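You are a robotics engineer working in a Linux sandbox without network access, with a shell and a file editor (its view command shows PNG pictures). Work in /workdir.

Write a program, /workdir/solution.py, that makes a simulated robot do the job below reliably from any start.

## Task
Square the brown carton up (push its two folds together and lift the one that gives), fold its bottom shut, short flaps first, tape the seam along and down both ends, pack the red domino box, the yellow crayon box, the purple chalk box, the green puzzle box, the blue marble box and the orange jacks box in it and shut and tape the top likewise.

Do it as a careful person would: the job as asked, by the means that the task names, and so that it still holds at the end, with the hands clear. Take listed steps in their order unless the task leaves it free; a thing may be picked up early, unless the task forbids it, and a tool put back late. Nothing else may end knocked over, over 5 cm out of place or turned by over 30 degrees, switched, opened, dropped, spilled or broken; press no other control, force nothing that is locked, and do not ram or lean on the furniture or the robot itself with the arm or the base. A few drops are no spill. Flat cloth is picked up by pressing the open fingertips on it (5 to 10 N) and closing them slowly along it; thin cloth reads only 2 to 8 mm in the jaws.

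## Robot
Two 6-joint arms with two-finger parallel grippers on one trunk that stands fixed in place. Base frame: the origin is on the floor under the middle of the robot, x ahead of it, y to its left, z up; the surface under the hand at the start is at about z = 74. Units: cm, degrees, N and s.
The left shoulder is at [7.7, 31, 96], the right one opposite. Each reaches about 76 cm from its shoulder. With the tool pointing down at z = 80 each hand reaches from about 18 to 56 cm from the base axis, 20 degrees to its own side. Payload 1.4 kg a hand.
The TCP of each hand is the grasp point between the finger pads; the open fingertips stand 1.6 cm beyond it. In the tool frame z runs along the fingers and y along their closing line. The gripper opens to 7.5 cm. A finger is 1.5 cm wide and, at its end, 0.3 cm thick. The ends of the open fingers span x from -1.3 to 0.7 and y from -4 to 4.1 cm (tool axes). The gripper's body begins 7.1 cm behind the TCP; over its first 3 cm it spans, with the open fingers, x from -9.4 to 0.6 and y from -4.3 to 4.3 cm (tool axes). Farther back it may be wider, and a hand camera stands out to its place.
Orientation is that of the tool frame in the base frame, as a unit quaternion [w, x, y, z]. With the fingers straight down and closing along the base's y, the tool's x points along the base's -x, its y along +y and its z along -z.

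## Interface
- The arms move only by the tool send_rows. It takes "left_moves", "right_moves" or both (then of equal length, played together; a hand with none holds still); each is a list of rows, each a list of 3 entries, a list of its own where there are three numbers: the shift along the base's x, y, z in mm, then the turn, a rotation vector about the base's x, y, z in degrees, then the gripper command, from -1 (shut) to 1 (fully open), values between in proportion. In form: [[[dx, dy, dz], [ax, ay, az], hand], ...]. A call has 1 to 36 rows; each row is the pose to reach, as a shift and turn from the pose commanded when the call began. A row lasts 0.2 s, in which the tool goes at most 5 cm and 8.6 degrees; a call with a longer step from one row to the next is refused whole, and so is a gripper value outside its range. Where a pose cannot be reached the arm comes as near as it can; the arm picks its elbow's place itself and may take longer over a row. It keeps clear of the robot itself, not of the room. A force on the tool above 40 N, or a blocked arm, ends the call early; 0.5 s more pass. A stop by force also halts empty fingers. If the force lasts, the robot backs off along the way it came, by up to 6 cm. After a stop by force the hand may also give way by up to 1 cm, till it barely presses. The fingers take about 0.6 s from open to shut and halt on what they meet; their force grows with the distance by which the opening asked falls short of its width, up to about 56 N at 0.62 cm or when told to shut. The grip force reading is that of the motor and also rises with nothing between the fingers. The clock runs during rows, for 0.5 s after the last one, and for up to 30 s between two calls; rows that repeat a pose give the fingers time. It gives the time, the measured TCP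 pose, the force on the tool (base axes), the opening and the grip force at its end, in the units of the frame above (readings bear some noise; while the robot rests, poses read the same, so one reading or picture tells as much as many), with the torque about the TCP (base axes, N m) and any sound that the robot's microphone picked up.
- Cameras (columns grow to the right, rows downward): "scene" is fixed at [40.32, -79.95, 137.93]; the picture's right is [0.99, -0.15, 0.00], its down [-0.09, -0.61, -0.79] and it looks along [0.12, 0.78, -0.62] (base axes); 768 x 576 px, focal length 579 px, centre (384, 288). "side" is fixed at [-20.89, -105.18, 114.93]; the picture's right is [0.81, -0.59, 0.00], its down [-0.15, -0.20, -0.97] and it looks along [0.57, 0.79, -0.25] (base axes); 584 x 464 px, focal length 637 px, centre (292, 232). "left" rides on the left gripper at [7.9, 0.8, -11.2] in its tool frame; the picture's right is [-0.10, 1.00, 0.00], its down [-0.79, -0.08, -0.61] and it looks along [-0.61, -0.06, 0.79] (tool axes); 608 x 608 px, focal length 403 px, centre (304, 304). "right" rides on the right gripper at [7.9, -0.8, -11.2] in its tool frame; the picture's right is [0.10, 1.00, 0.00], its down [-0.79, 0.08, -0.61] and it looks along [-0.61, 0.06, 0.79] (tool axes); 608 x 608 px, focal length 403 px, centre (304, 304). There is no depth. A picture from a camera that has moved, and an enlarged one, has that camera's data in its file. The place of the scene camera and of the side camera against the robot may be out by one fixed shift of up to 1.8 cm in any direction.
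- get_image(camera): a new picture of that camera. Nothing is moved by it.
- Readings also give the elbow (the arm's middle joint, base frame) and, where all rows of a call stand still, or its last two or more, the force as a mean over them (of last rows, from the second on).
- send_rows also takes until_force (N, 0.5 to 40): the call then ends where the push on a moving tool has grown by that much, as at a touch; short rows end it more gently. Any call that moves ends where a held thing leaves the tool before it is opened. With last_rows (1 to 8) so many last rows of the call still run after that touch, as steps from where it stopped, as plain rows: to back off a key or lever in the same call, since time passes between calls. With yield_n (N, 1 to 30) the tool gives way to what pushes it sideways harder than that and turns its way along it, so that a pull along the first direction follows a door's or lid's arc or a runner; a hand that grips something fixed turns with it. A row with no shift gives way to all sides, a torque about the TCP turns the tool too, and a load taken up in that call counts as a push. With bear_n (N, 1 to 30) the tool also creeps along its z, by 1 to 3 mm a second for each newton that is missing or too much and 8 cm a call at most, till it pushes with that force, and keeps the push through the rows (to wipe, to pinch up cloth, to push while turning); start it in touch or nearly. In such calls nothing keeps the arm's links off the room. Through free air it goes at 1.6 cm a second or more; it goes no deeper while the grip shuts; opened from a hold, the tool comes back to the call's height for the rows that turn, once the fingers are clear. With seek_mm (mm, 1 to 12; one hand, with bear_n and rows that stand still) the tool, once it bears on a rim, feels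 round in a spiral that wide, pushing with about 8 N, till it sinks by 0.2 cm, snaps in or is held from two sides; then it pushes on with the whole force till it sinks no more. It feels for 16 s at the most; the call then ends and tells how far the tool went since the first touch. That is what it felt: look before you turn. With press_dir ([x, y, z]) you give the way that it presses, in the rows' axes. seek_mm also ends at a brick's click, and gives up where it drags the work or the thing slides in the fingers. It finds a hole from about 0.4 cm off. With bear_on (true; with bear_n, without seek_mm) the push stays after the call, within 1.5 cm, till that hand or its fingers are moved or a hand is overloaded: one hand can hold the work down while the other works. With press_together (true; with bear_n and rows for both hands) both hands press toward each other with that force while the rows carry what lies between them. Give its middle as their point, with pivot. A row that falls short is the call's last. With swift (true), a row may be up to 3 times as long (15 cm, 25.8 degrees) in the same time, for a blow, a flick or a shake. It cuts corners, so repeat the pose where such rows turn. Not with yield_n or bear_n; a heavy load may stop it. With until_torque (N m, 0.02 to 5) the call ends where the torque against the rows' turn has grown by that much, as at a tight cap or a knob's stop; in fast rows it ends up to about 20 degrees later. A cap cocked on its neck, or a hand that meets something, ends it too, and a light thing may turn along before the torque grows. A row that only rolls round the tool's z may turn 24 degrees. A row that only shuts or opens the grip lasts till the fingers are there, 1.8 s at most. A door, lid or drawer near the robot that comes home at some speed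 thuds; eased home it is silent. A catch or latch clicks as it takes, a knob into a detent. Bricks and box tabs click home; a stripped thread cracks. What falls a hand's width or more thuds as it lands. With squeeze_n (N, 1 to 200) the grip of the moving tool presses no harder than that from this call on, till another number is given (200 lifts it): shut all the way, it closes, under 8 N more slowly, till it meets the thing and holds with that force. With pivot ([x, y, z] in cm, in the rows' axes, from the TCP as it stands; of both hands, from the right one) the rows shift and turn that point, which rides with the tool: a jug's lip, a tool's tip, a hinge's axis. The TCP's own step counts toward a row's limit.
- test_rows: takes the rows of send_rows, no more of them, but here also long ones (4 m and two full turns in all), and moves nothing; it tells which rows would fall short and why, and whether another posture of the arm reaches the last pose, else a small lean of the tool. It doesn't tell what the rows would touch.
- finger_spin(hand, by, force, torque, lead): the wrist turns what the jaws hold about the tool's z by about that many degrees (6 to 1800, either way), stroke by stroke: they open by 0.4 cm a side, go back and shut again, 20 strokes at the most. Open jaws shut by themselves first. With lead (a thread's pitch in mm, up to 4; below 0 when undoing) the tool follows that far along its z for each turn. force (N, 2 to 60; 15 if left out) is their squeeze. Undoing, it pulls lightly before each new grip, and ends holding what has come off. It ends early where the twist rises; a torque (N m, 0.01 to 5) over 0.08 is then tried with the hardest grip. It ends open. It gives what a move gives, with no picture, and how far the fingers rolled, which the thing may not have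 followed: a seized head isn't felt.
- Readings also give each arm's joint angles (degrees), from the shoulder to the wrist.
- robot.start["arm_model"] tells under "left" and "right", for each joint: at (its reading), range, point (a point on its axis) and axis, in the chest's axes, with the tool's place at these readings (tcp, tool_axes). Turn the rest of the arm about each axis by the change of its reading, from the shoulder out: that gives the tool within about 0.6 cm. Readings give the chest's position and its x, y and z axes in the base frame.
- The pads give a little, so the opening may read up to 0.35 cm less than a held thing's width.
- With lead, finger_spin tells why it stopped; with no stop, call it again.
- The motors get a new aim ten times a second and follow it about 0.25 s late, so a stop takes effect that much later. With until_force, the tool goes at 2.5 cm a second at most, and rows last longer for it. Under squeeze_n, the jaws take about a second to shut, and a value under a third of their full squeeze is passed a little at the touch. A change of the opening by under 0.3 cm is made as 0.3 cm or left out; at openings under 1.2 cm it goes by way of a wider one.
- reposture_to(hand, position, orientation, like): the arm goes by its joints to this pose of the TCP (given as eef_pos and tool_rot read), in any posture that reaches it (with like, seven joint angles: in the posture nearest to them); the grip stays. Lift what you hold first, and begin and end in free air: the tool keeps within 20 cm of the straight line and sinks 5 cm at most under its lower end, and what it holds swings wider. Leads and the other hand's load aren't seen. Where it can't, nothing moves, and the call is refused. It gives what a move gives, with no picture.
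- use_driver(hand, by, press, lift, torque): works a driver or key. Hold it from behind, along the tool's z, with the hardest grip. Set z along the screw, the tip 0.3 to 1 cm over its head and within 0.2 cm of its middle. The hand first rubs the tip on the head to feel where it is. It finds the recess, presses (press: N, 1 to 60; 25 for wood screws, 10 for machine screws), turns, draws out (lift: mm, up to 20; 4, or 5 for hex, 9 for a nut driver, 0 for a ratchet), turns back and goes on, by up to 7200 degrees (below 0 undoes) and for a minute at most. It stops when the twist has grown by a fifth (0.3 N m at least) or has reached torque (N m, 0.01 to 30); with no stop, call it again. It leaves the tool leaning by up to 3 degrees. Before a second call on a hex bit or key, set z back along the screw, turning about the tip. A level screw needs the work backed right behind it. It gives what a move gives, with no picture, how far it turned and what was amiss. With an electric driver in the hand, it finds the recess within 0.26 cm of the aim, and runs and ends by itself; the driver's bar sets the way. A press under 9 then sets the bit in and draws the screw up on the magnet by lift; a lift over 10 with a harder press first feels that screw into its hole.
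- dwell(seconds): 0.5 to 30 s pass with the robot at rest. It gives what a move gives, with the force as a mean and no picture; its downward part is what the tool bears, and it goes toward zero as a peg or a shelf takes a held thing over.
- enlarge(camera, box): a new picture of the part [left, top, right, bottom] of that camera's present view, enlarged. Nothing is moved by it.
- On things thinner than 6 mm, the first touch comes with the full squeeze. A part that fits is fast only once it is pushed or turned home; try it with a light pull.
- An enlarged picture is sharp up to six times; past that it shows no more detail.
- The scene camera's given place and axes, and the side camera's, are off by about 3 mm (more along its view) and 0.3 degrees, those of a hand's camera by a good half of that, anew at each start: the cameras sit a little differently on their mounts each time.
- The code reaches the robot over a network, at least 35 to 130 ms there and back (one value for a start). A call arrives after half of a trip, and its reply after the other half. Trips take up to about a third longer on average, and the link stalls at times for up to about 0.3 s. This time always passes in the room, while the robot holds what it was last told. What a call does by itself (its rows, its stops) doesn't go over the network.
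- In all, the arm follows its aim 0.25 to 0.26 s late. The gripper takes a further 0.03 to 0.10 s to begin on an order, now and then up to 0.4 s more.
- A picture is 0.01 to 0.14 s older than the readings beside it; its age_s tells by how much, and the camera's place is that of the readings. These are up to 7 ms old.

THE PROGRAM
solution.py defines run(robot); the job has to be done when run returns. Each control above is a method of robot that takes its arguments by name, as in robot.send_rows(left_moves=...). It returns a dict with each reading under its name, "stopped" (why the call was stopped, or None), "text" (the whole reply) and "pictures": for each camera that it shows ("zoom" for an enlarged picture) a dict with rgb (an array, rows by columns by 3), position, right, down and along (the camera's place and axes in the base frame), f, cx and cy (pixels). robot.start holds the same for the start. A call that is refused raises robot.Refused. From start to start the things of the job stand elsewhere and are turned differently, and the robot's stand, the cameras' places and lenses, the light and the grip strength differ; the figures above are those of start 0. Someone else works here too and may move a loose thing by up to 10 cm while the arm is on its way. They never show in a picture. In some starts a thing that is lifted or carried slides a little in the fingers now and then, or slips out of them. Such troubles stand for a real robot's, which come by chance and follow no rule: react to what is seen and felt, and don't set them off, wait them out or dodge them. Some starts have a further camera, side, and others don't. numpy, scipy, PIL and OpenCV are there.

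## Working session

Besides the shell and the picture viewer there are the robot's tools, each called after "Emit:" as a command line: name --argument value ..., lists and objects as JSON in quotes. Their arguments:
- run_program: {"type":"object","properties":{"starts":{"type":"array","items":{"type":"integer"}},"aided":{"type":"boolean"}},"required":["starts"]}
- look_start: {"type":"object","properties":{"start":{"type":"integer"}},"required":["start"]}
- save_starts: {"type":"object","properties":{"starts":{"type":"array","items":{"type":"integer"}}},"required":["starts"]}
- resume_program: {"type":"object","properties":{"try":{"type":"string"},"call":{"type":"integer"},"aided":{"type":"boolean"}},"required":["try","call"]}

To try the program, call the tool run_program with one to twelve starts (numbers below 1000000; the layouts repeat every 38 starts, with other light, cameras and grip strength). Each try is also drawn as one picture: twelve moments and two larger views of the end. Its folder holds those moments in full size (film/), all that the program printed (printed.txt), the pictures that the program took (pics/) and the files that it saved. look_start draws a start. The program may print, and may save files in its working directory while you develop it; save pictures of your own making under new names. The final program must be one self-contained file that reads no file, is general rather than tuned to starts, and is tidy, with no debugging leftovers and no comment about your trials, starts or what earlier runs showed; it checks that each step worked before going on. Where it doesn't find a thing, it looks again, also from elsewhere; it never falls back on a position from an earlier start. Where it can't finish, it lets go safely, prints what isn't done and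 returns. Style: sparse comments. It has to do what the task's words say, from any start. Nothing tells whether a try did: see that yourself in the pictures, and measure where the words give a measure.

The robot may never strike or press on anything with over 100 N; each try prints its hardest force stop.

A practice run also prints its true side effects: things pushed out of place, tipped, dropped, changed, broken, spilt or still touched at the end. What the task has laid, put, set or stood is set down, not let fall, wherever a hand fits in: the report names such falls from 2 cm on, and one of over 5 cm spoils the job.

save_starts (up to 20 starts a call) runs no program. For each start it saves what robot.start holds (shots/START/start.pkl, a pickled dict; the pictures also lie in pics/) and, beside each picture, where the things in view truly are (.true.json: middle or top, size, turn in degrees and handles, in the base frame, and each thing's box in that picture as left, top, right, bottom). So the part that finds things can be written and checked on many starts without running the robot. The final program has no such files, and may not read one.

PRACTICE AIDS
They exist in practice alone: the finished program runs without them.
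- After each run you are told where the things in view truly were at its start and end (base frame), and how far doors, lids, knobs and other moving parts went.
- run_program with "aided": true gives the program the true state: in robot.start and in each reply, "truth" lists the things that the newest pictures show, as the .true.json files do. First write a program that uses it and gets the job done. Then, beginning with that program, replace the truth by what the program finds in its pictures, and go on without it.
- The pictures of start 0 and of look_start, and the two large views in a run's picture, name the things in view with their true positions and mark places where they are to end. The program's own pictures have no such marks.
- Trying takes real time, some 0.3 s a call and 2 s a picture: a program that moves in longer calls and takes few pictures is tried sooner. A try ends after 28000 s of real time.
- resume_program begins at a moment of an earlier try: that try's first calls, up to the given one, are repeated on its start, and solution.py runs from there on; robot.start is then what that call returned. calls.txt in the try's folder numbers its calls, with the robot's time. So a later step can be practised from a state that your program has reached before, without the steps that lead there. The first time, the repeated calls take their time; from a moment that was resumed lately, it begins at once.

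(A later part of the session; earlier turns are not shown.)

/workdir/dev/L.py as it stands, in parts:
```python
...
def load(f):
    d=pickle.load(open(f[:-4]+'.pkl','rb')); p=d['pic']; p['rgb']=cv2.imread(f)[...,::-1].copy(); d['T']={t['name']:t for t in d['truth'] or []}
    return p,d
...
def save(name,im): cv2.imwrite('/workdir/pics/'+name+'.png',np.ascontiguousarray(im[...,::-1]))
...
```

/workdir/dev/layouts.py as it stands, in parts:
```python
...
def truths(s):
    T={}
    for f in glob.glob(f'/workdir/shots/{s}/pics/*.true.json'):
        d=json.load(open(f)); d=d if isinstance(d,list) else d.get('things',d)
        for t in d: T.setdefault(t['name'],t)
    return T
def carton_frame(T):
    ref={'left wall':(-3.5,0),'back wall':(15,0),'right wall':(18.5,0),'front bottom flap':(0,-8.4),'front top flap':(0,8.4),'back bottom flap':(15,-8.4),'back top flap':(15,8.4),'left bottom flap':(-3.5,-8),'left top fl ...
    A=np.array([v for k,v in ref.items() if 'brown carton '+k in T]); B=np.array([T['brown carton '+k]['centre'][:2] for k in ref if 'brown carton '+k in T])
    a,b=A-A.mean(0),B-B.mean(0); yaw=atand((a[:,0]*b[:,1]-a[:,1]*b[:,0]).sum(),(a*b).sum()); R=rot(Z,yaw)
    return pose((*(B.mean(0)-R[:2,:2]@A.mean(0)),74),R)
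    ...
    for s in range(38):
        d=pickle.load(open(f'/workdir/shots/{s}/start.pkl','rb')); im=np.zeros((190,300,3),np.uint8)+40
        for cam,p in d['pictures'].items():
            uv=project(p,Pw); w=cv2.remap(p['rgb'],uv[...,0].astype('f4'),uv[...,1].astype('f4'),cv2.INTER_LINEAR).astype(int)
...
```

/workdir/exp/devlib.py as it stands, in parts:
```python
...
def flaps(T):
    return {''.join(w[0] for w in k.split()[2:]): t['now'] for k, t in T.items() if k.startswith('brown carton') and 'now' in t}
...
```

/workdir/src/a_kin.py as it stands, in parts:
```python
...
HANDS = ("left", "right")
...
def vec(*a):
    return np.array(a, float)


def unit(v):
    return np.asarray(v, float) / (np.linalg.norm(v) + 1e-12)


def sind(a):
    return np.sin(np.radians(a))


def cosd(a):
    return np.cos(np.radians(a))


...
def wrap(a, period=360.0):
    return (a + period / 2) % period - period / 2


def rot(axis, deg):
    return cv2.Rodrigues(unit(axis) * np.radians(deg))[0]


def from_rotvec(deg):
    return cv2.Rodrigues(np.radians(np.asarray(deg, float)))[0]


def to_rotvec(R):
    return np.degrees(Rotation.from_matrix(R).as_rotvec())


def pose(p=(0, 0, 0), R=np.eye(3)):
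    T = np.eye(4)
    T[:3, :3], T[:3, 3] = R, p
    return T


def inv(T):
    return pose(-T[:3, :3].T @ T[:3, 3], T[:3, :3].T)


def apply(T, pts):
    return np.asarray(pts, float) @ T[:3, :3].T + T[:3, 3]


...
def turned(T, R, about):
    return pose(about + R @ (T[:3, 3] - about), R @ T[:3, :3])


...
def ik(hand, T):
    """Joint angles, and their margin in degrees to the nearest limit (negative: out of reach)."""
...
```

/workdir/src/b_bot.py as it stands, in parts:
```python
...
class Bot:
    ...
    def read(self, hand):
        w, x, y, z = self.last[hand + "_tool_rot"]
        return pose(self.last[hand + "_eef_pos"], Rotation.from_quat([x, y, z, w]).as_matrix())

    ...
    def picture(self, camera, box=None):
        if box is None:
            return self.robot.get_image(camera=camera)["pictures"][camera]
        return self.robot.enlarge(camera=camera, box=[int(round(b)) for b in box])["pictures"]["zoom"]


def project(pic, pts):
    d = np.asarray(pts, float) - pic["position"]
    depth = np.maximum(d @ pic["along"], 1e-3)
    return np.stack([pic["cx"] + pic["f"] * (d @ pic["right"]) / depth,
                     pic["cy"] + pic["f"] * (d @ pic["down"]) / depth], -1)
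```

View /workdir/pics/a.png

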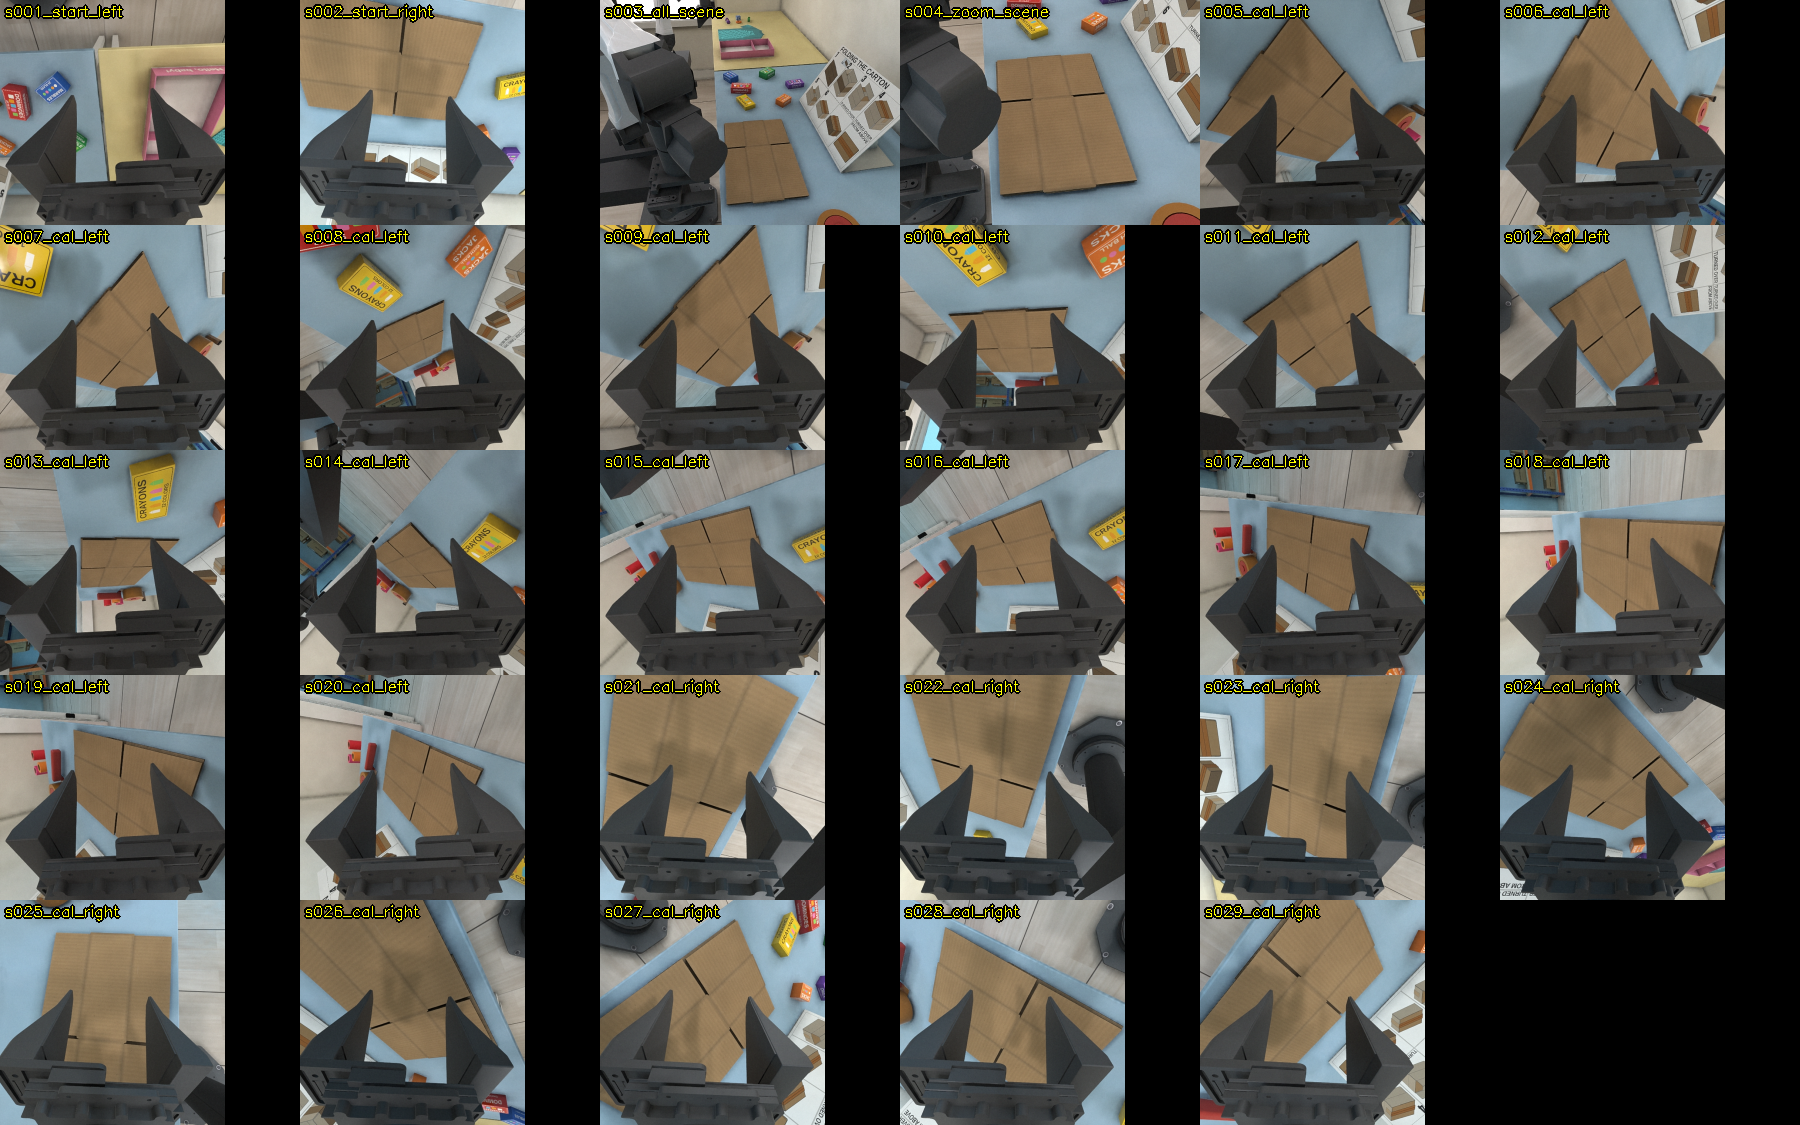

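```bash
cd /workdir; cat > /tmp/g.py <<'EOF'
exec(open('/workdir/dev/layouts.py').read().split("if __name__")[0])
from collections import defaultdict
acc=defaultdict(list); sz={}
for s in range(38):
    T=truths(s); C=carton_frame(T)
    for k,t in T.items():
        if k.startswith('brown') and 'centre' in t:
            acc[k].append(np.r_[apply(inv(C),t['centre']),apply(inv(C),t.get('pivot',t['centre'])),t.get('now',0)]); sz[k]=t['size']
for k in sorted(acc): print(k[13:].ljust(18),sz[k],np.mean(acc[k],0),np.std(acc[k],0).max().round(2))
print(T['brown carton left wall'])
EOF
python3 /tmp/g.py; python3 - <<'EOF'
exec(open('/workdir/dev/layouts.py').read().split("if __name__")[0])
p,d=load('/workdir/runs/046_start8/s027_cal_right.png'); p2,d2=load('/workdir/runs/046_start8/s004_zoom_scene.png')
print({k:v for k,v in p.items() if k!='rgb'})
save('a',np.hstack([cv2.resize(p['rgb'],(912,912),interpolation=cv2.INTER_CUBIC),cv2.resize(p2['rgb'][:,150:700],(870,912),interpolation=cv2.INTER_CUBIC)]))
EOF
```

```text
{'position': array([ 28.92, -33.93,  98.96]), 'right': array([0.56, 0.64, 0.53]), 'down': array([ 0.7 , -0.71,  0.11]), 'along': array([ 0.44,  0.31, -0.84]), 'f': 403.1, 'cx': 304.0, 'cy': 304.0, 'age_s': 0.097}Traceback (most recent call last):
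  File "/tmp/g.py", line 8, in <module>
    acc[k].append(np.r_[apply(inv(C),t['centre']),apply(inv(C),t.get('pivot',t['centre'])),t.get('now',0)]); sz[k]=t['size']
                                                                                                                   ~^^^^^^^^
KeyError: 'size'
```

View /workdir/pics/a.png

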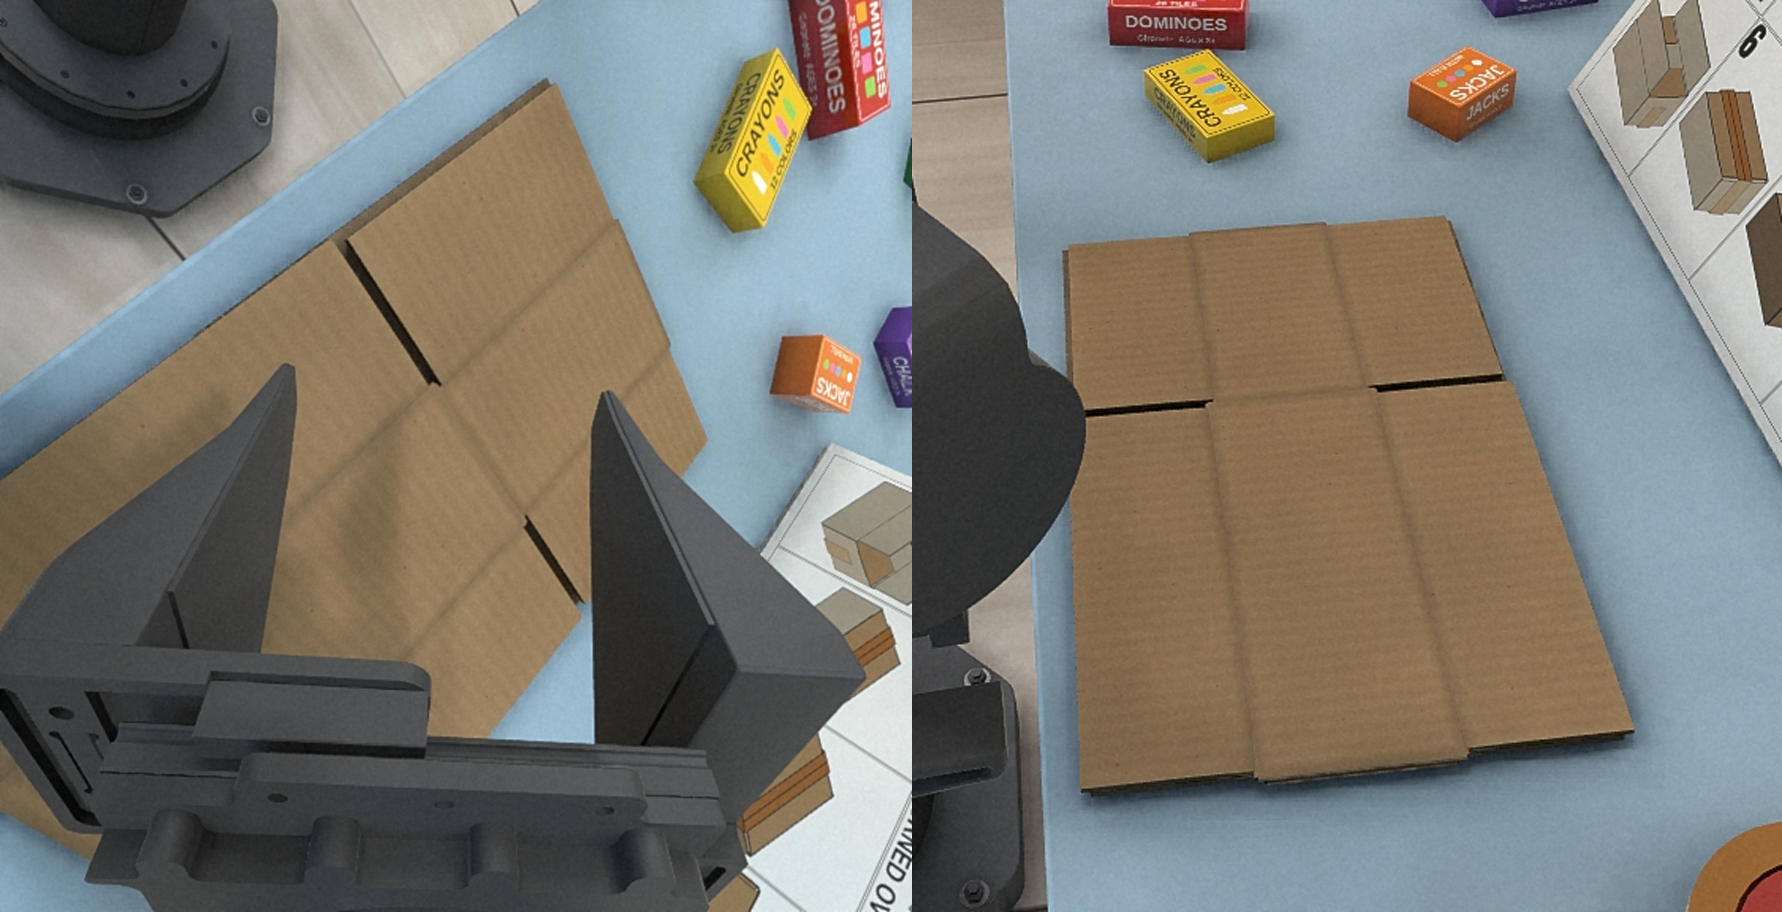

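```bash
cd /workdir; sed -i "s/sz\[k\]=t\['size'\]/sz[k]=t.get('size')/" /tmp/g.py; python3 /tmp/g.py; cat dev/over.py | head -40; python3 -c "
import pickle
d=pickle.load(open('/workdir/runs/046_start8/s027_cal_right.pkl','rb')); print({k:v for k,v in d['last'].items() if k.startswith('right')}); print([ (k,v) for k,v in d['pic'].items()][1][1].tolist())"
```

```text
                   [22.0, 9.1, 0.4] [ 0.   -0.01  0.2   0.   -0.01  0.2   0.  ] 0.03
back bottom flap   None [14.99 -8.39  1.1  15.   -4.57  1.1   0.  ] 0.03
back top flap      None [14.99  8.36  1.1  15.    4.57  1.1   0.  ] 0.03
back wall          None [ 15.01   0.     1.1   26.    -0.01   0.9  178.  ] 0.03
front bottom flap  None [ 0.   -8.38  0.2   0.01 -4.57  0.2   0.  ] 0.03
front top flap     None [0.01 8.39 0.2  0.01 4.58 0.2  0.  ] 0.03
left bottom flap   None [-3.5  -8.    0.8  -3.5  -4.18  0.8   0.  ] 0.03
left top flap      None [-3.51  7.99  0.8  -3.5   4.19  0.8   0.  ] 0.03
left wall          None [-3.51 -0.    0.8   4.    0.    0.9   2.  ] 0.03
right bottom flap  None [18.52 -8.    0.4  18.51 -4.18  0.4   0.  ] 0.03
right top flap     None [18.49  8.01  0.4  18.48  4.17  0.4   0.  ] 0.01
right wall         None [18.52 -0.01  0.4  11.    0.    0.3   2.  ] 0.02
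{'name': 'brown carton left wall', 'centre': [48.5, -16.0, 74.8], 'moves': 'turns', 'axis': [-1.0, 0.0, 0.0], 'pivot': [48.5, -23.5, 74.9], 'now': 2.0, 'shut_open': [90.0, 0.0], 'box': [277, 268, 360, 303]}
"""overlay of read fingertips and true flap outlines. usage: over.py out scale snap.png..."""
import sys,pickle,numpy as np,cv2
exec(open('/workdir/src/a_kin.py').read()); exec(open('/workdir/src/b_bot.py').read())
out=[]
for f in sys.argv[3:]:
    k=float(sys.argv[2]); im=cv2.resize(cv2.imread(f),None,fx=k,fy=k,interpolation=cv2.INTER_CUBIC); d=pickle.load(open(f[:-4]+'.pkl','rb')); pic=d['pic']; L=d['last']
    im=(255*(im/255.)**.6).astype(np.uint8)
    P=lambda p: tuple((project(pic,p)*k).round().astype(int).tolist())
    for h in HANDS:
        w,x,y,z=L[h+'_tool_rot']; T=pose(L[h+'_eef_pos'],Rotation.from_quat([x,y,z,w]).as_matrix()); o=L[h+'_gripper_width']/2
        for s in (-1,1):
            pts=[(-9.4,s*o,-7.1),(-1.3,s*o,1.6),(.7,s*o,1.6),(.7,s*o,-7.1)]
            for a,b in zip(pts,pts[1:]): cv2.line(im,P(apply(T,a)),P(apply(T,b)),(0,255,0) if h=='left' else (0,0,255),1)
        cv2.circle(im,P(apply(T,(7.9,.8*side_of(h),-11.2))),3,(0,255,255),1)
    for t in d['truth'] or []:
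        if 'pivot' in t and 'flap' in t['name']: cv2.line(im,P(t['pivot']),P(2*np.array(t['centre'])-t['pivot']),(255,255,0),1)
    out.append(im)
H=max(i.shape[0] for i in out); cv2.imwrite(sys.argv[1],np.hstack([np.pad(i,((0,H-i.shape[0]),(0,0),(0,0))) for i in out]))
{'right_eef_pos': [34.55, -29.23, 87.37], 'right_tool_rot': [-0.159, 0.303, 0.879, 0.331], 'right_contact_force': [-3.3, 3.5, 0.6], 'right_mean force': [-4.43, 3.12, 0.55], 'right_wrist_torque': [-0.08, -0.02, 0.04], 'right_gripper_width': 7.5, 'right_grasp_force': 0.0, 'right_joint angles': [-20.4, 34.8, 0.0, 101.3, 67.0, 52.6, 9.7], 'right_elbow': [21.99, -35.89, 117.7]}
[0.5608, 0.6367, 0.5293]
```

```bash
cd /workdir; cat > /tmp/col.py <<'EOF'
exec(open('/workdir/dev/layouts.py').read().split("if __name__")[0])
from collections import defaultdict
acc=defaultdict(list); rng=np.random.default_rng(0); W=np.zeros((38*14,9*60*2,3),np.uint8)
for s in range(38):
    d=pickle.load(open(f'/workdir/shots/{s}/start.pkl','rb')); T=truths(s); C=carton_frame(T)
    for cam,p in d['pictures'].items():
        im=p['rgb']; H,Wd=im.shape[:2]
        seen={t['name'] for t in (lambda d: d if isinstance(d,list) else d['things'])(json.load(open(f'/workdir/shots/{s}/pics/000_{cam}.true.json')))}
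        def col(P):
            uv=project(p,P).astype(int); ok=(uv>=0).all(1)&(uv<(Wd,H*(.5 if cam in HANDS else 1))).all(1)
            if ok.mean()<.4: return None
            c=im[uv[ok,1],uv[ok,0]].astype(float); c=c[np.ptp(c,axis=1)>.12*c.max(1)]
            return np.median(c,0) if len(c)>30 else None
        u=rng.uniform(-1,1,(300,3))*(1,1,0); out={}
        out['carton']=col(apply(C,u*(16,10,0)+(7.5,0,1)))
        out['table']=col(apply(C,np.r_[u*(16,2,0)+(7.5,16,0),u*(2,10,0)+(30,0,0)]))
        for k,t in T.items():
            if k.endswith('box') and k in seen: out[k.split()[0]]=col(apply(pose(t['centre'],rot(Z,t['yaw'])),(u*.95+Z)*np.array(t['size'])/2))
        for j,k in enumerate('table carton red yellow purple green blue orange'.split()):
            if out.get(k) is not None:
                acc[k].append(out[k]); i=['scene','side','left','right'].index(cam); W[s*14:s*14+13,j*130+i*30:j*130+i*30+29]=out[k]
for k,v in acc.items():
    v=np.array(v); hsv=cv2.cvtColor(v[None].astype('f4')/255,cv2.COLOR_RGB2HSV)[0]; hsv[:,0]=wrap(hsv[:,0]-np.median(hsv[:,0]))+np.median(hsv[:,0])
    print(k,len(v),np.median(v,0),'H',np.percentile(hsv[:,0],[0,5,50,95,100]).round(),'S',np.percentile(hsv[:,1],[0,5,50,95,100]),'V',np.percentile(hsv[:,2],[0,50,100]))
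save('a',W)
EOF
python3 /tmp/col.py
```

```text
table 80 [114.  136.5 147. ] H [ 51. 188. 199. 206. 247.] S [0.07 0.12 0.24 0.33 0.44] V [0.36 0.58 0.79]
carton 108 [118.   99.5  71. ] H [31. 32. 36. 40. 66.] S [0.21 0.34 0.41 0.47 0.5 ] V [0.26 0.46 0.69]
red 106 [148.  100.5  90.5] H [-167. -155.    8.   53.  190.] S [0.03 0.1  0.37 0.67 0.73] V [0.07 0.58 0.95]
yellow 88 [155.   146.    71.25] H [ 42.  44.  50. 194. 208.] S [0.09 0.13 0.53 0.75 0.79] V [0.11 0.62 1.  ]
purple 81 [112.  106.5 137. ] H [120. 192. 253. 335. 413.] S [0.12 0.14 0.25 0.45 0.7 ] V [0.06 0.54 0.88]
green 88 [102.  134.5 103.5] H [ 23.  64. 127. 193. 210.] S [0.09 0.16 0.28 0.49 0.68] V [0.09 0.53 0.8 ]
blue 91 [ 86. 110. 143.] H [ 41.  45. 217. 227. 396.] S [0.08 0.16 0.41 0.65 0.69] V [0.12 0.58 0.94]
orange 83 [160.  129.5  98. ] H [-133.   13.   27.  199.  205.] S [0.01 0.11 0.42 0.71 0.75] V [0.15 0.65 0.95]
```

View /workdir/pics/a.png

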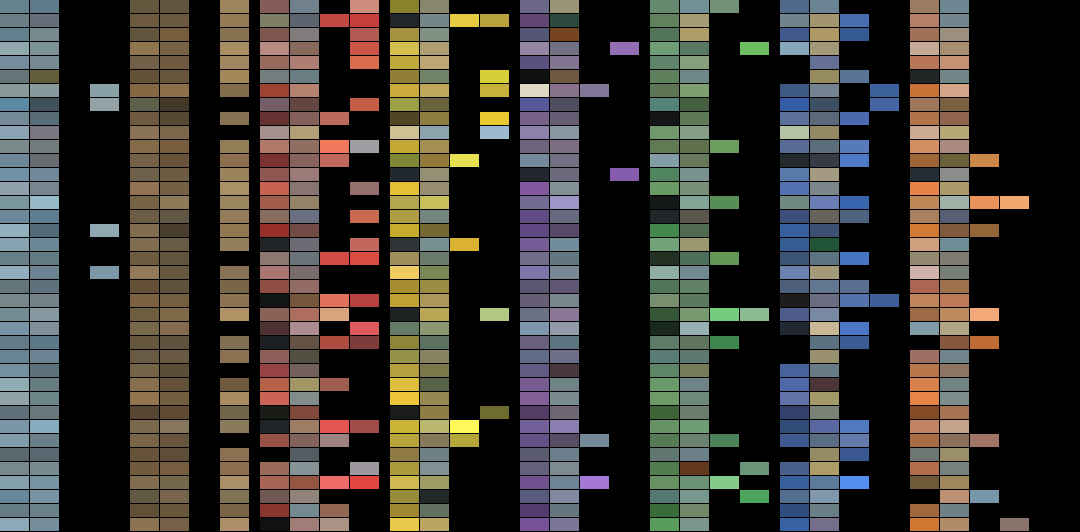

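```bash
cd /workdir; mkdir -p src2; cp src/a_kin.py src2/; cat > src2/c_see.py <<'EOF'


# ---------------------------------------------------------------- models and pictures

# hue and its half range in degrees, least and most saturation
COLOURS = {"card": (36, 13, 0.24, 0.64), "table": (200, 16, 0.08, 0.42), "red": (-1, 12, 0.48, 1.1),
           "yellow": (50, 10, 0.56, 1.1), "purple": (272, 26, 0.36, 1.1), "green": (132, 32, 0.4, 1.1),
           "blue": (220, 15, 0.5, 1.1), "orange": (22, 9, 0.58, 1.1), "tape": (32, 9, 0.52, 1.1)}


class Prism:
    """An upright convex prism in the frame T."""

    def __init__(self, outline, low, high, colour, T=np.eye(4)):
        flat, n = np.asarray(outline, float), len(outline)
        side = np.roll(flat, -1, 0) - flat
        normals = np.vstack([np.column_stack([side[:, 1], -side[:, 0], np.zeros(n)]), -Z, Z])
        self.normals = normals / np.linalg.norm(normals, axis=1, keepdims=True) @ T[:3, :3].T
        self.corners = apply(T, np.vstack([np.column_stack([flat, np.full(n, z)]) for z in (low, high)]))
        self.limits = (self.corners @ self.normals.T).max(0)
        self.colour = colour
        self.edges = [e for i in range(n) for e in
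                      ((i, (i + 1) % n, i, n), (n + i, n + (i + 1) % n, i, n + 1), (i, n + i, i, (i - 1) % n))]

    def outside(self, pts):
        return (pts @ self.normals.T - self.limits).max(-1)

    def hides(self, pts, eye):
        room, rate = self.limits - 0.02 - pts @ self.normals.T, (eye - pts) @ self.normals.T
        t = room / np.where(np.abs(rate) < 1e-9, 1e-9, rate)
        return np.where(rate < 0, t, 0).max(1, initial=0) < np.where(rate >= 0, t, 1).min(1, initial=1)


def block(xs, ys, zs, colour, T=np.eye(4)):
    (a, b), (c, d) = sorted(xs), sorted(ys)
    return Prism([(a, c), (b, c), (b, d), (a, d)], *sorted(zs), colour, T)


def disc(centre, radius, zs, colour):
    return Prism([(centre[0] + radius * cosd(a), centre[1] + radius * sind(a)) for a in range(0, 360, 15)],
                 *zs, colour)


class Shape:
    """A thing made of prisms, with points strewn along its edges."""

    def __init__(self, parts, spacing):
        self.parts, rows, colours = parts, [], []
        for part in parts:
            for i, j, f, g in part.edges:
                a, b = part.corners[i], part.corners[j]
                n = int(np.linalg.norm(b - a) / spacing + 0.5)
                rows += [(a + (b - a) * (k + 0.5) / n, unit(b - a), part.normals[f], part.normals[g])
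                         for k in range(n)]
                colours += [part.colour] * n
        rows = np.array(rows)
        p, n1, n2 = rows[:, 0], rows[:, 2], rows[:, 3]
        buried = [np.min([part.outside(p + 0.07 * d) for part in parts], 0) < 0 for d in (n1 - n2, n2 - n1)]
        keep = ~(buried[0] | buried[1])
        self.rows, self.colours = rows[keep], np.array(colours)[keep]
        self.corners = np.vstack([part.corners for part in parts])

    def hides(self, pts, eye):
        return np.any([part.hides(pts, eye) for part in self.parts], 0)

    def seen_from(self, eye):
        """The edge points in sight, the way across each edge, whether it is on the outline, and its colour."""
        p, along, n1, n2 = self.rows.transpose(1, 0, 2)
        a, b = ((eye - p) * n1).sum(1) > 0, ((eye - p) * n2).sum(1) > 0
        across = np.cross(along, eye - p)
        across /= np.linalg.norm(across, axis=1, keepdims=True) + 1e-9
        across *= np.sign((across * (n1 + n2)).sum(1))[:, None]
        keep = np.where((n1 * n2).sum(1) > 0.9, a ^ b, a | b)
        keep[keep] = ~self.hides(p[keep], eye)
        p, along, across = p[keep], along[keep], across[keep]
        return p, along, across, ~self.hides(p + 0.12 * across, eye), self.colours[keep]

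    def clearance(self, pts):
        return np.min([part.outside(pts) for part in self.parts], 0)


class View:
    """A picture, the pose of its camera, and which of its pixels show nothing of the robot."""

    def __init__(self, picture, T):
        self.T, self.f, self.centre = T, picture["f"], vec(picture["cx"], picture["cy"])
        self.rgb = cv2.GaussianBlur(np.asarray(picture["rgb"], np.float32) / 255, (0, 0), 0.7)
        self.lab = cv2.cvtColor(self.rgb, cv2.COLOR_RGB2Lab)
        self.hsv = cv2.cvtColor(self.rgb, cv2.COLOR_RGB2HSV)
        self.free = np.ones(self.rgb.shape[:2], np.float32)
        self.maps = {}

    def project(self, pts, T=None):
        d = apply(inv(self.T if T is None else T), pts)
        return self.centre + self.f * d[..., :2] / np.maximum(d[..., 2:], 0.5)

    def on_level(self, pixels, z):
        d = (np.asarray(pixels, float) - self.centre) / self.f
        d = np.concatenate([d, np.ones(d.shape[:-1] + (1,))], -1) @ self.T[:3, :3].T
        return self.T[:3, 3] + d * (z - self.T[2, 3]) / np.minimum(d[..., 2:], -1e-3)

    def cover(self, pts):
        if apply(inv(self.T), pts)[:, 2].max() > 0.5:
            hull = cv2.convexHull(np.clip(self.project(pts), -2e4, 2e4).astype(np.int32))
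            cv2.fillConvexPoly(self.free, hull, 0)
            cv2.polylines(self.free, [hull], True, 0, 9)

    def likeness(self, colour):
        if colour not in self.maps:
            hue, spread, low, high = COLOURS[colour]
            h, s, v = cv2.split(self.hsv)
            like = np.minimum(np.minimum((spread - np.abs(wrap(h - hue))) / 5, np.minimum(s - low, high - s) / 0.08),
                              (v - 0.08) / 0.06)
            self.maps[colour] = np.clip(like + 0.5, 0, 1).astype(np.float32)
        return self.maps[colour]

    def sample(self, image, pixels):
        uv = np.clip(pixels - 0.5, -9, 9999).astype(np.float32).reshape(-1, pixels.shape[-2], 2)
        out = np.concatenate([cv2.remap(image, part, None, cv2.INTER_LINEAR)
                              for part in np.array_split(uv, len(uv) // 30000 + 1)])
        return out.reshape(pixels.shape[:-1] + image.shape[2:])

    def agreement(self, shape, T, shifts, blur):
        """For each shift of the shape: how well its edges, taken that coarsely, match, and what share shows."""
        p, _, across, outline, colours = shape.seen_from(apply(inv(T), self.T[:3, 3]))
        inner, outer = (self.project(apply(T, p + s * blur * across) + shifts[:, None]) for s in (-1, 1))
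        free = self.sample(self.free, inner) * self.sample(self.free, outer)
        step = ((self.sample(self.lab, inner) - self.sample(self.lab, outer)) ** 2).sum(-1)
        score = 0.6 * (step / (step + 50) - 0.5)
        for colour in set(colours[outline]):
            k, like = outline & (colours == colour), self.likeness(colour)
            within = self.sample(like, inner[:, k])
            score[:, k] += within * (1 - self.sample(like, outer[:, k])) + 0.5 * within - 0.6
        return (score * free).sum(1) / len(p), free.mean(1)

    def edges(self, shape, T, reach):
        """Pairs the shape's edge points with the picture's edges, up to reach (cm) away from them."""
        p, along, _, _, _ = shape.seen_from(apply(inv(T), self.T[:3, 3]))
        at = self.project(apply(T, p))
        way = self.project(apply(T, p + 0.1 * along)) - at
        way /= np.linalg.norm(way, axis=1, keepdims=True) + 1e-9
        normal = way[:, ::-1] * (1, -1)
        span = np.maximum(2.0, reach * self.f / np.linalg.norm(apply(T, p) - self.T[:3, 3], axis=1))[:, None]
        half = int(min(span.max(), 40)) + 2
        t = np.arange(-half, half + 1.0)
        line = at[:, None] + t[:, None] * normal[:, None]
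        profile = sum(self.sample(self.lab, line + k * way[:, None]) for k in (-2, 0, 2)) / 3
        slope = np.linalg.norm(np.gradient(profile, axis=1), axis=2)
        peak = (slope > np.roll(slope, 1, 1)) & (slope >= np.roll(slope, -1, 1)) & (np.abs(t) <= span)
        merit = np.where(peak, slope / (slope + 3) * np.exp(-1.5 * (t / span) ** 2), 0)
        i, k = np.arange(len(p)), np.clip(merit.argmax(1), 1, 2 * half - 1)
        a, b, c = slope[i, k - 1], slope[i, k], slope[i, k + 1]
        found = at + (t[k] + np.clip((a - c) / (2 * (a - 2 * b + c) - 1e-9), -0.5, 0.5))[:, None] * normal
        clear = (self.sample(self.free, at) > 0.99) & (self.sample(self.free, found) > 0.99)
        good = clear & (merit[i, k] > 0) & (b > 1.0)
        return p[good], found[good], normal[good], int(clear.sum())


def robust_fit(residuals, x, scale, prior=None):
    """Gauss-Newton steps that give little heed to far outliers."""
    for _ in range(4):
        r = residuals(x)
        J = np.column_stack([(residuals(x + d) - r) / 1e-3 for d in 1e-3 * np.eye(len(x))])
        w = 1 / (1 + (r / scale) ** 2) ** 2
        H, g = J.T @ (J * w[:, None]) + 1e-3 * np.eye(len(x)), J.T @ (w * r)
        if prior is not None:
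            H, g = H + np.diag(prior ** -2.0), g + x * prior ** -2.0
        x = x - np.linalg.solve(H, g)
    return x, H


def nudged(T, x):
    """The pose after a shift (cm) and a turn (degrees) in its own axes."""
    return T @ pose(x[:3], from_rotvec(x[3:6]))


# ---------------------------------------------------------------- the things

LONG, WIDE, BOARD, FLAP, HINGE = 11.0, 7.5, 0.35, 7.62, 4.57


def panels(wall, flaps):
    """The carton's boards. Frame: on the middle of one long wall, x along it, y to the top, z to the other."""
    lean, parts = vec(cosd(wall), 0, sind(wall)), []
    folds = [vec(-LONG, 0, BOARD), vec(LONG, 0, BOARD)]
    folds += [folds[1] + 2 * WIDE * lean, folds[0] + 2 * WIDE * lean]
    for i in range(4):
        a, b = folds[i], folds[(i + 1) % 4]
        half, hinge = np.linalg.norm(b - a) / 2, HINGE - BOARD * (i % 2)
        T = pose((a + b) / 2, np.column_stack([unit(b - a), Y, np.cross(unit(b - a), Y)]))
        parts.append(block((-half, half), (-hinge, hinge), (-BOARD, 0), "card", T))
        for end in (-1, 1):
            F = T @ pose((0, end * hinge, -BOARD / 2), rot(X, end * flaps[end][i]))
            parts.append(block((0.25 - half, half - 0.25), (0, end * FLAP), (-BOARD / 2, BOARD / 2), "card", F))
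    return parts


def sleeve(wall):
    return Shape(panels(wall, {-1: (0,) * 4, 1: (0,) * 4}), 1.0)
EOF
cat > dev/V.py <<'EOF'
import glob as _g
exec(open('/workdir/dev/layouts.py').read().split("if __name__")[0])
_old_project=project
for _f in sorted(_g.glob('/workdir/src2/*.py')): exec(open(_f).read())
def camT(p):
    U,_,Vt=np.linalg.svd(np.column_stack([p['right'],p['down'],p['along']])); return pose(p['position'],U@Vt)
def readT(L,h):
    w,x,y,z=L[h+'_tool_rot']; return pose(L[h+'_eef_pos'],Rotation.from_quat([x,y,z,w]).as_matrix())
def draw(v,items,k=1.0,mask=True):
    im=cv2.resize((v.rgb*255*(.55+.45*v.free[...,None] if mask else 1)).astype('u1'),None,fx=k,fy=k,interpolation=cv2.INTER_CUBIC)
    for sh,T in items:
        p,al,ac,out,_=sh.seen_from(apply(inv(T),v.T[:3,3]))
        for a,b,o in zip(v.project(apply(T,p-.2*al))*k-.5,v.project(apply(T,p+.2*al))*k-.5,out):
            if np.abs(a).max()<5000 and np.abs(b).max()<5000: cv2.line(im,tuple((a*8).round().astype(int).tolist()),tuple((b*8).round().astype(int).tolist()),(255,0,0) if o else (0,255,0),1,cv2.LINE_AA,3)
    return im
def tile(ims,cols):
    H=max(i.shape[0] for i in ims); W=max(i.shape[1] for i in ims); ims=[np.pad(i,((0,H-i.shape[0]),(0,W-i.shape[1]),(0,0))) for i in ims]; ims+=[ims[0]*0]*(-len(ims)%cols)
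    return np.vstack([np.hstack(ims[i:i+cols]) for i in range(0,len(ims),cols)])
EOF
cat > /tmp/t1.py <<'EOF'
exec(open('/workdir/dev/V.py').read())
def hand_parts(w):
    o=w/2
    fing=[[(.7,s*o,1.6),(-1.3,s*o,1.6),(.7,s*(o+.4),1.6),(-1.3,s*(o+.4),1.6),(.7,s*o,-7.1),(-7.5,s*o,-7.1),(.7,s*(o+.4),-7.1),(-3.5,s*(o+3.2),-6.5),(-1.5,s*(o+3.2),-6.5),(-1,s*(o+1.3),-1.5)] for s in (-1,1)]
    return fing+[[(x,y,z) for x in (-9.4,.6) for y in (-4.8,4.8) for z in (-7.1,-11)]]
FL=sleeve(2); print(len(FL.rows)); res=[]; ims=[]
import time; t0=time.time()
for s in (8,17,22):
    C=carton_frame(truths(s))
    for f in sorted(glob.glob(f'/workdir/runs/046_start{s}/s*_cal_*.png')):
        p,d=load(f); h=f[:-4].split('_')[-1]; R=readT(d['last'],h); T0=camT(p); v=View(p,T0)
        for part in hand_parts(7.5): v.cover(apply(R,part))
        best=None; mid=apply(C,(7.5,0,0)); D=np.linalg.norm(mid-T0[:3,3]); g=np.arange(-6,6.1,1.)*D/57
        sh=(g[:,None,None]*T0[:3,0]+g[None,:,None]*T0[:3,1]).reshape(-1,3)
        for roll in range(-6,7,2):
            U=turned(C,rot(mid-T0[:3,3],roll),mid); sc,_=v.agreement(FL,U,sh,.8); i=sc.argmax()
            if best is None or sc[i]>best[0]: best=sc[i],roll,sh[i]
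        a=unit(mid-T0[:3,3]); b=unit(mid+best[2]-T0[:3,3]); Rr=from_rotvec(np.degrees(np.cross(a,b)))@rot(a,best[1]); T1=pose(T0[:3,3],Rr.T@T0[:3,:3]); x=np.zeros(6); v.T=T1
        for reach,sc in ((1.2,5),(.8,3),(.5,2),(.3,1.2),(.2,.8),(.15,.7)):
            P,uv,n,tot=v.edges(FL,C,reach); W=apply(C,P); fn=lambda x:((v.project(W,nudged(T1,x))-uv)*n).sum(1)
            x,H=robust_fit(fn,x,sc,np.array([.5,.5,.5,3,3,3])); v.T=nudged(T1,x)
        r=fn(x); E=inv(R)@v.T@inv(T0)@R
        res.append(dict(s=s,h=h,f=f,R=R,T0=T0,T=v.T,H=H,C=C,P=P,uv=uv,n=n))
        if s==8: print(f[-18:-4],round(best[0],2),tot,(np.abs(r)<1).sum(),np.median(np.abs(r)).round(2),E[:3,3],to_rotvec(E[:3,:3]),ik(h,R)[0].round())
        if s==8 and f[-18:-14] in ('s005','s013') or 'start8/s027' in f: ims.append(draw(v,[(FL,C)],1.3))
print(time.time()-t0); pickle.dump(res,open('/tmp/cal.pkl','wb')); save('a',tile(ims,3))
EOF
python3 /tmp/t1.py
```

```text
498
/s005_cal_left 0.68 184 155 0.13 [ 0.94 -1.16  0.72] [ 3.26  1.2  -2.41] [ 48.  50.  57.  43.  89. -84.]
/s006_cal_left 0.47 159 118 0.36 [ 0.61 -1.5   0.58] [ 3.37  2.81 -0.87] [ 60.  38. 102.  -4. 108. -81.]
/s007_cal_left 0.55 144 103 0.19 [ 0.85 -1.41  0.56] [ 2.43  2.01 -1.81] [ 49.  32. 102.   9.  92. -79.]
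/s008_cal_left 0.55 153 145 0.11 [ 1.12 -0.74  0.31] [ 2.49  1.78 -3.31] [ 27.  16. 114.  18.  72. -71.]
/s009_cal_left 0.64 174 119 0.19 [ 0.85 -0.97  0.7 ] [ 2.88  1.91 -1.79] [ 55.  31. 107.   4.  97. -70.]
/s010_cal_left 0.38 123 115 0.15 [ 1.12 -0.17  0.06] [ 2.02  2.18 -3.73] [ 31.  55.  50.  67.  68. -64.]
/s011_cal_left 0.61 167 107 0.37 [ 1.12 -0.41  0.78] [ 3.74  2.08 -1.83] [ 56.  34.  85.  35. 101. -61.]
/s012_cal_left 0.63 218 181 0.13 [ 0.99 -0.56  0.96] [ 1.76  2.58 -0.75] [ 69.  30.  69.  61. 121. -48.]
/s013_cal_left 0.3 159 134 0.32 [1.26 0.46 0.45] [ 1.84  2.82 -2.74] [ 37.   9. 122.  21.  74. -39.]
/s014_cal_left 0.55 195 179 0.22 [ 0.59  0.28 -0.03] [-0.09  2.28 -4.08] [ 23.  20. 108.  46.  50. -23.]
/s015_cal_left 0.65 214 187 0.19 [ 0.13  0.9  -0.01] [-1.8   2.   -4.11] [39. 26. 76. 65. 58. 19.]
/s016_cal_left 0.65 214 183 0.19 [0.21 1.   0.14] [-1.92  2.22 -3.85] [44. 32. 64. 72. 67. 19.]
/s017_cal_left 0.66 226 200 0.17 [-0.29  0.8   0.08] [-2.31  1.12 -4.55] [35. 32. 82. 51. 44. 41.]
/s018_cal_left 0.61 209 157 0.23 [-0.39  0.95 -0.8 ] [-2.34  0.93 -5.35] [40. 53. 75. 28. 34. 42.]
/s019_cal_left 0.57 203 167 0.19 [-0.6   1.21 -0.19] [-2.39  0.7  -4.84] [41. 39. 95. 15. 43. 53.]
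/s020_cal_left 0.55 225 169 0.39 [-0.61  1.23 -0.47] [-1.82  0.88 -4.75] [ 33.  24. 111.  14.  34.  56.]
s021_cal_right 0.4 128 94 0.21 [-0.06  0.52 -0.09] [ 1.44  0.03 -1.13] [  9.  17. 113.  49. 103. -94.]
s022_cal_right 0.64 150 135 0.09 [ 0.05  0.12 -0.14] [-0.08 -0.27 -1.93] [ -1. -10. 140.  33.  86. -89.]
s023_cal_right 0.29 107 85 0.2 [ 0.23  0.15 -0.14] [-0.14 -0.07 -1.74] [ 17. -10. 146.  18. 115. -72.]
s024_cal_right 0.74 205 178 0.3 [0.05 0.26 0.11] [ 0.27 -0.84 -2.16] [-12.  18. 105.  62.  80. -48.]
s025_cal_right 0.34 73 64 0.1 [0.22 0.04 0.01] [-0.01 -0.17 -1.18] [ 29.  39.  94.  70. 134. -47.]
s026_cal_right 0.55 164 114 0.13 [ 0.16  0.21 -0.15] [-0.23 -0.1  -1.94] [  8.   3. 135.  25.  95. -40.]
s027_cal_right 0.61 176 126 0.37 [0.5  0.56 0.47] [ 0.46 -0.91 -2.3 ] [-20.  35. 101.  67.  53.  10.]
s028_cal_right 0.67 200 144 0.65 [ 0.06  0.15 -0.04] [-0.07 -0.16 -1.27] [ 28.  33.  95.  75. 112.  20.]
s029_cal_right 0.48 185 107 0.14 [0.83 0.32 0.16] [-0.34 -0.01 -2.01] [ -7.   0. 133.  30.  69.  47.]
s030_cal_right 0.36 85 77 0.19 [ 0.2   0.01 -0.13] [-0.66 -0.31 -1.93] [ -4.  19. 111.  56.  59.  58.]
s031_cal_right 0.55 138 128 0.17 [ 0.44 -0.11 -0.03] [-0.57 -0.03 -2.1 ] [ -6.  10. 106.  63.  72.  63.]
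s032_cal_right 0.38 95 76 0.16 [ 0.16  0.06 -0.15] [-0.71 -0.18 -1.66] [15. 23. 97. 71. 84. 75.]
s033_cal_right 0.41 129 112 0.25 [ 0.4  -0.19 -0.1 ] [-0.26  0.14 -1.92] [-11. -16. 133.  47.  58.  82.]
s034_cal_right 0.56 170 143 0.16 [ 0.24 -0.15 -0.16] [-0.34 -0.3  -1.72] [ 18.  -8. 109.  65.  82.  91.]
s035_cal_right 0.66 192 147 0.13 [ 0.19 -0.08 -0.13] [-0.14 -0.18 -1.77] [ 24.  -7. 132.  35.  97.  96.]
s036_cal_right 0.37 103 74 0.21 [ 0.32 -0.07 -0.13] [-0.15 -0.04 -1.99] [  9.  -0. 143.  16.  78.  97.]
8.878199577331543
```

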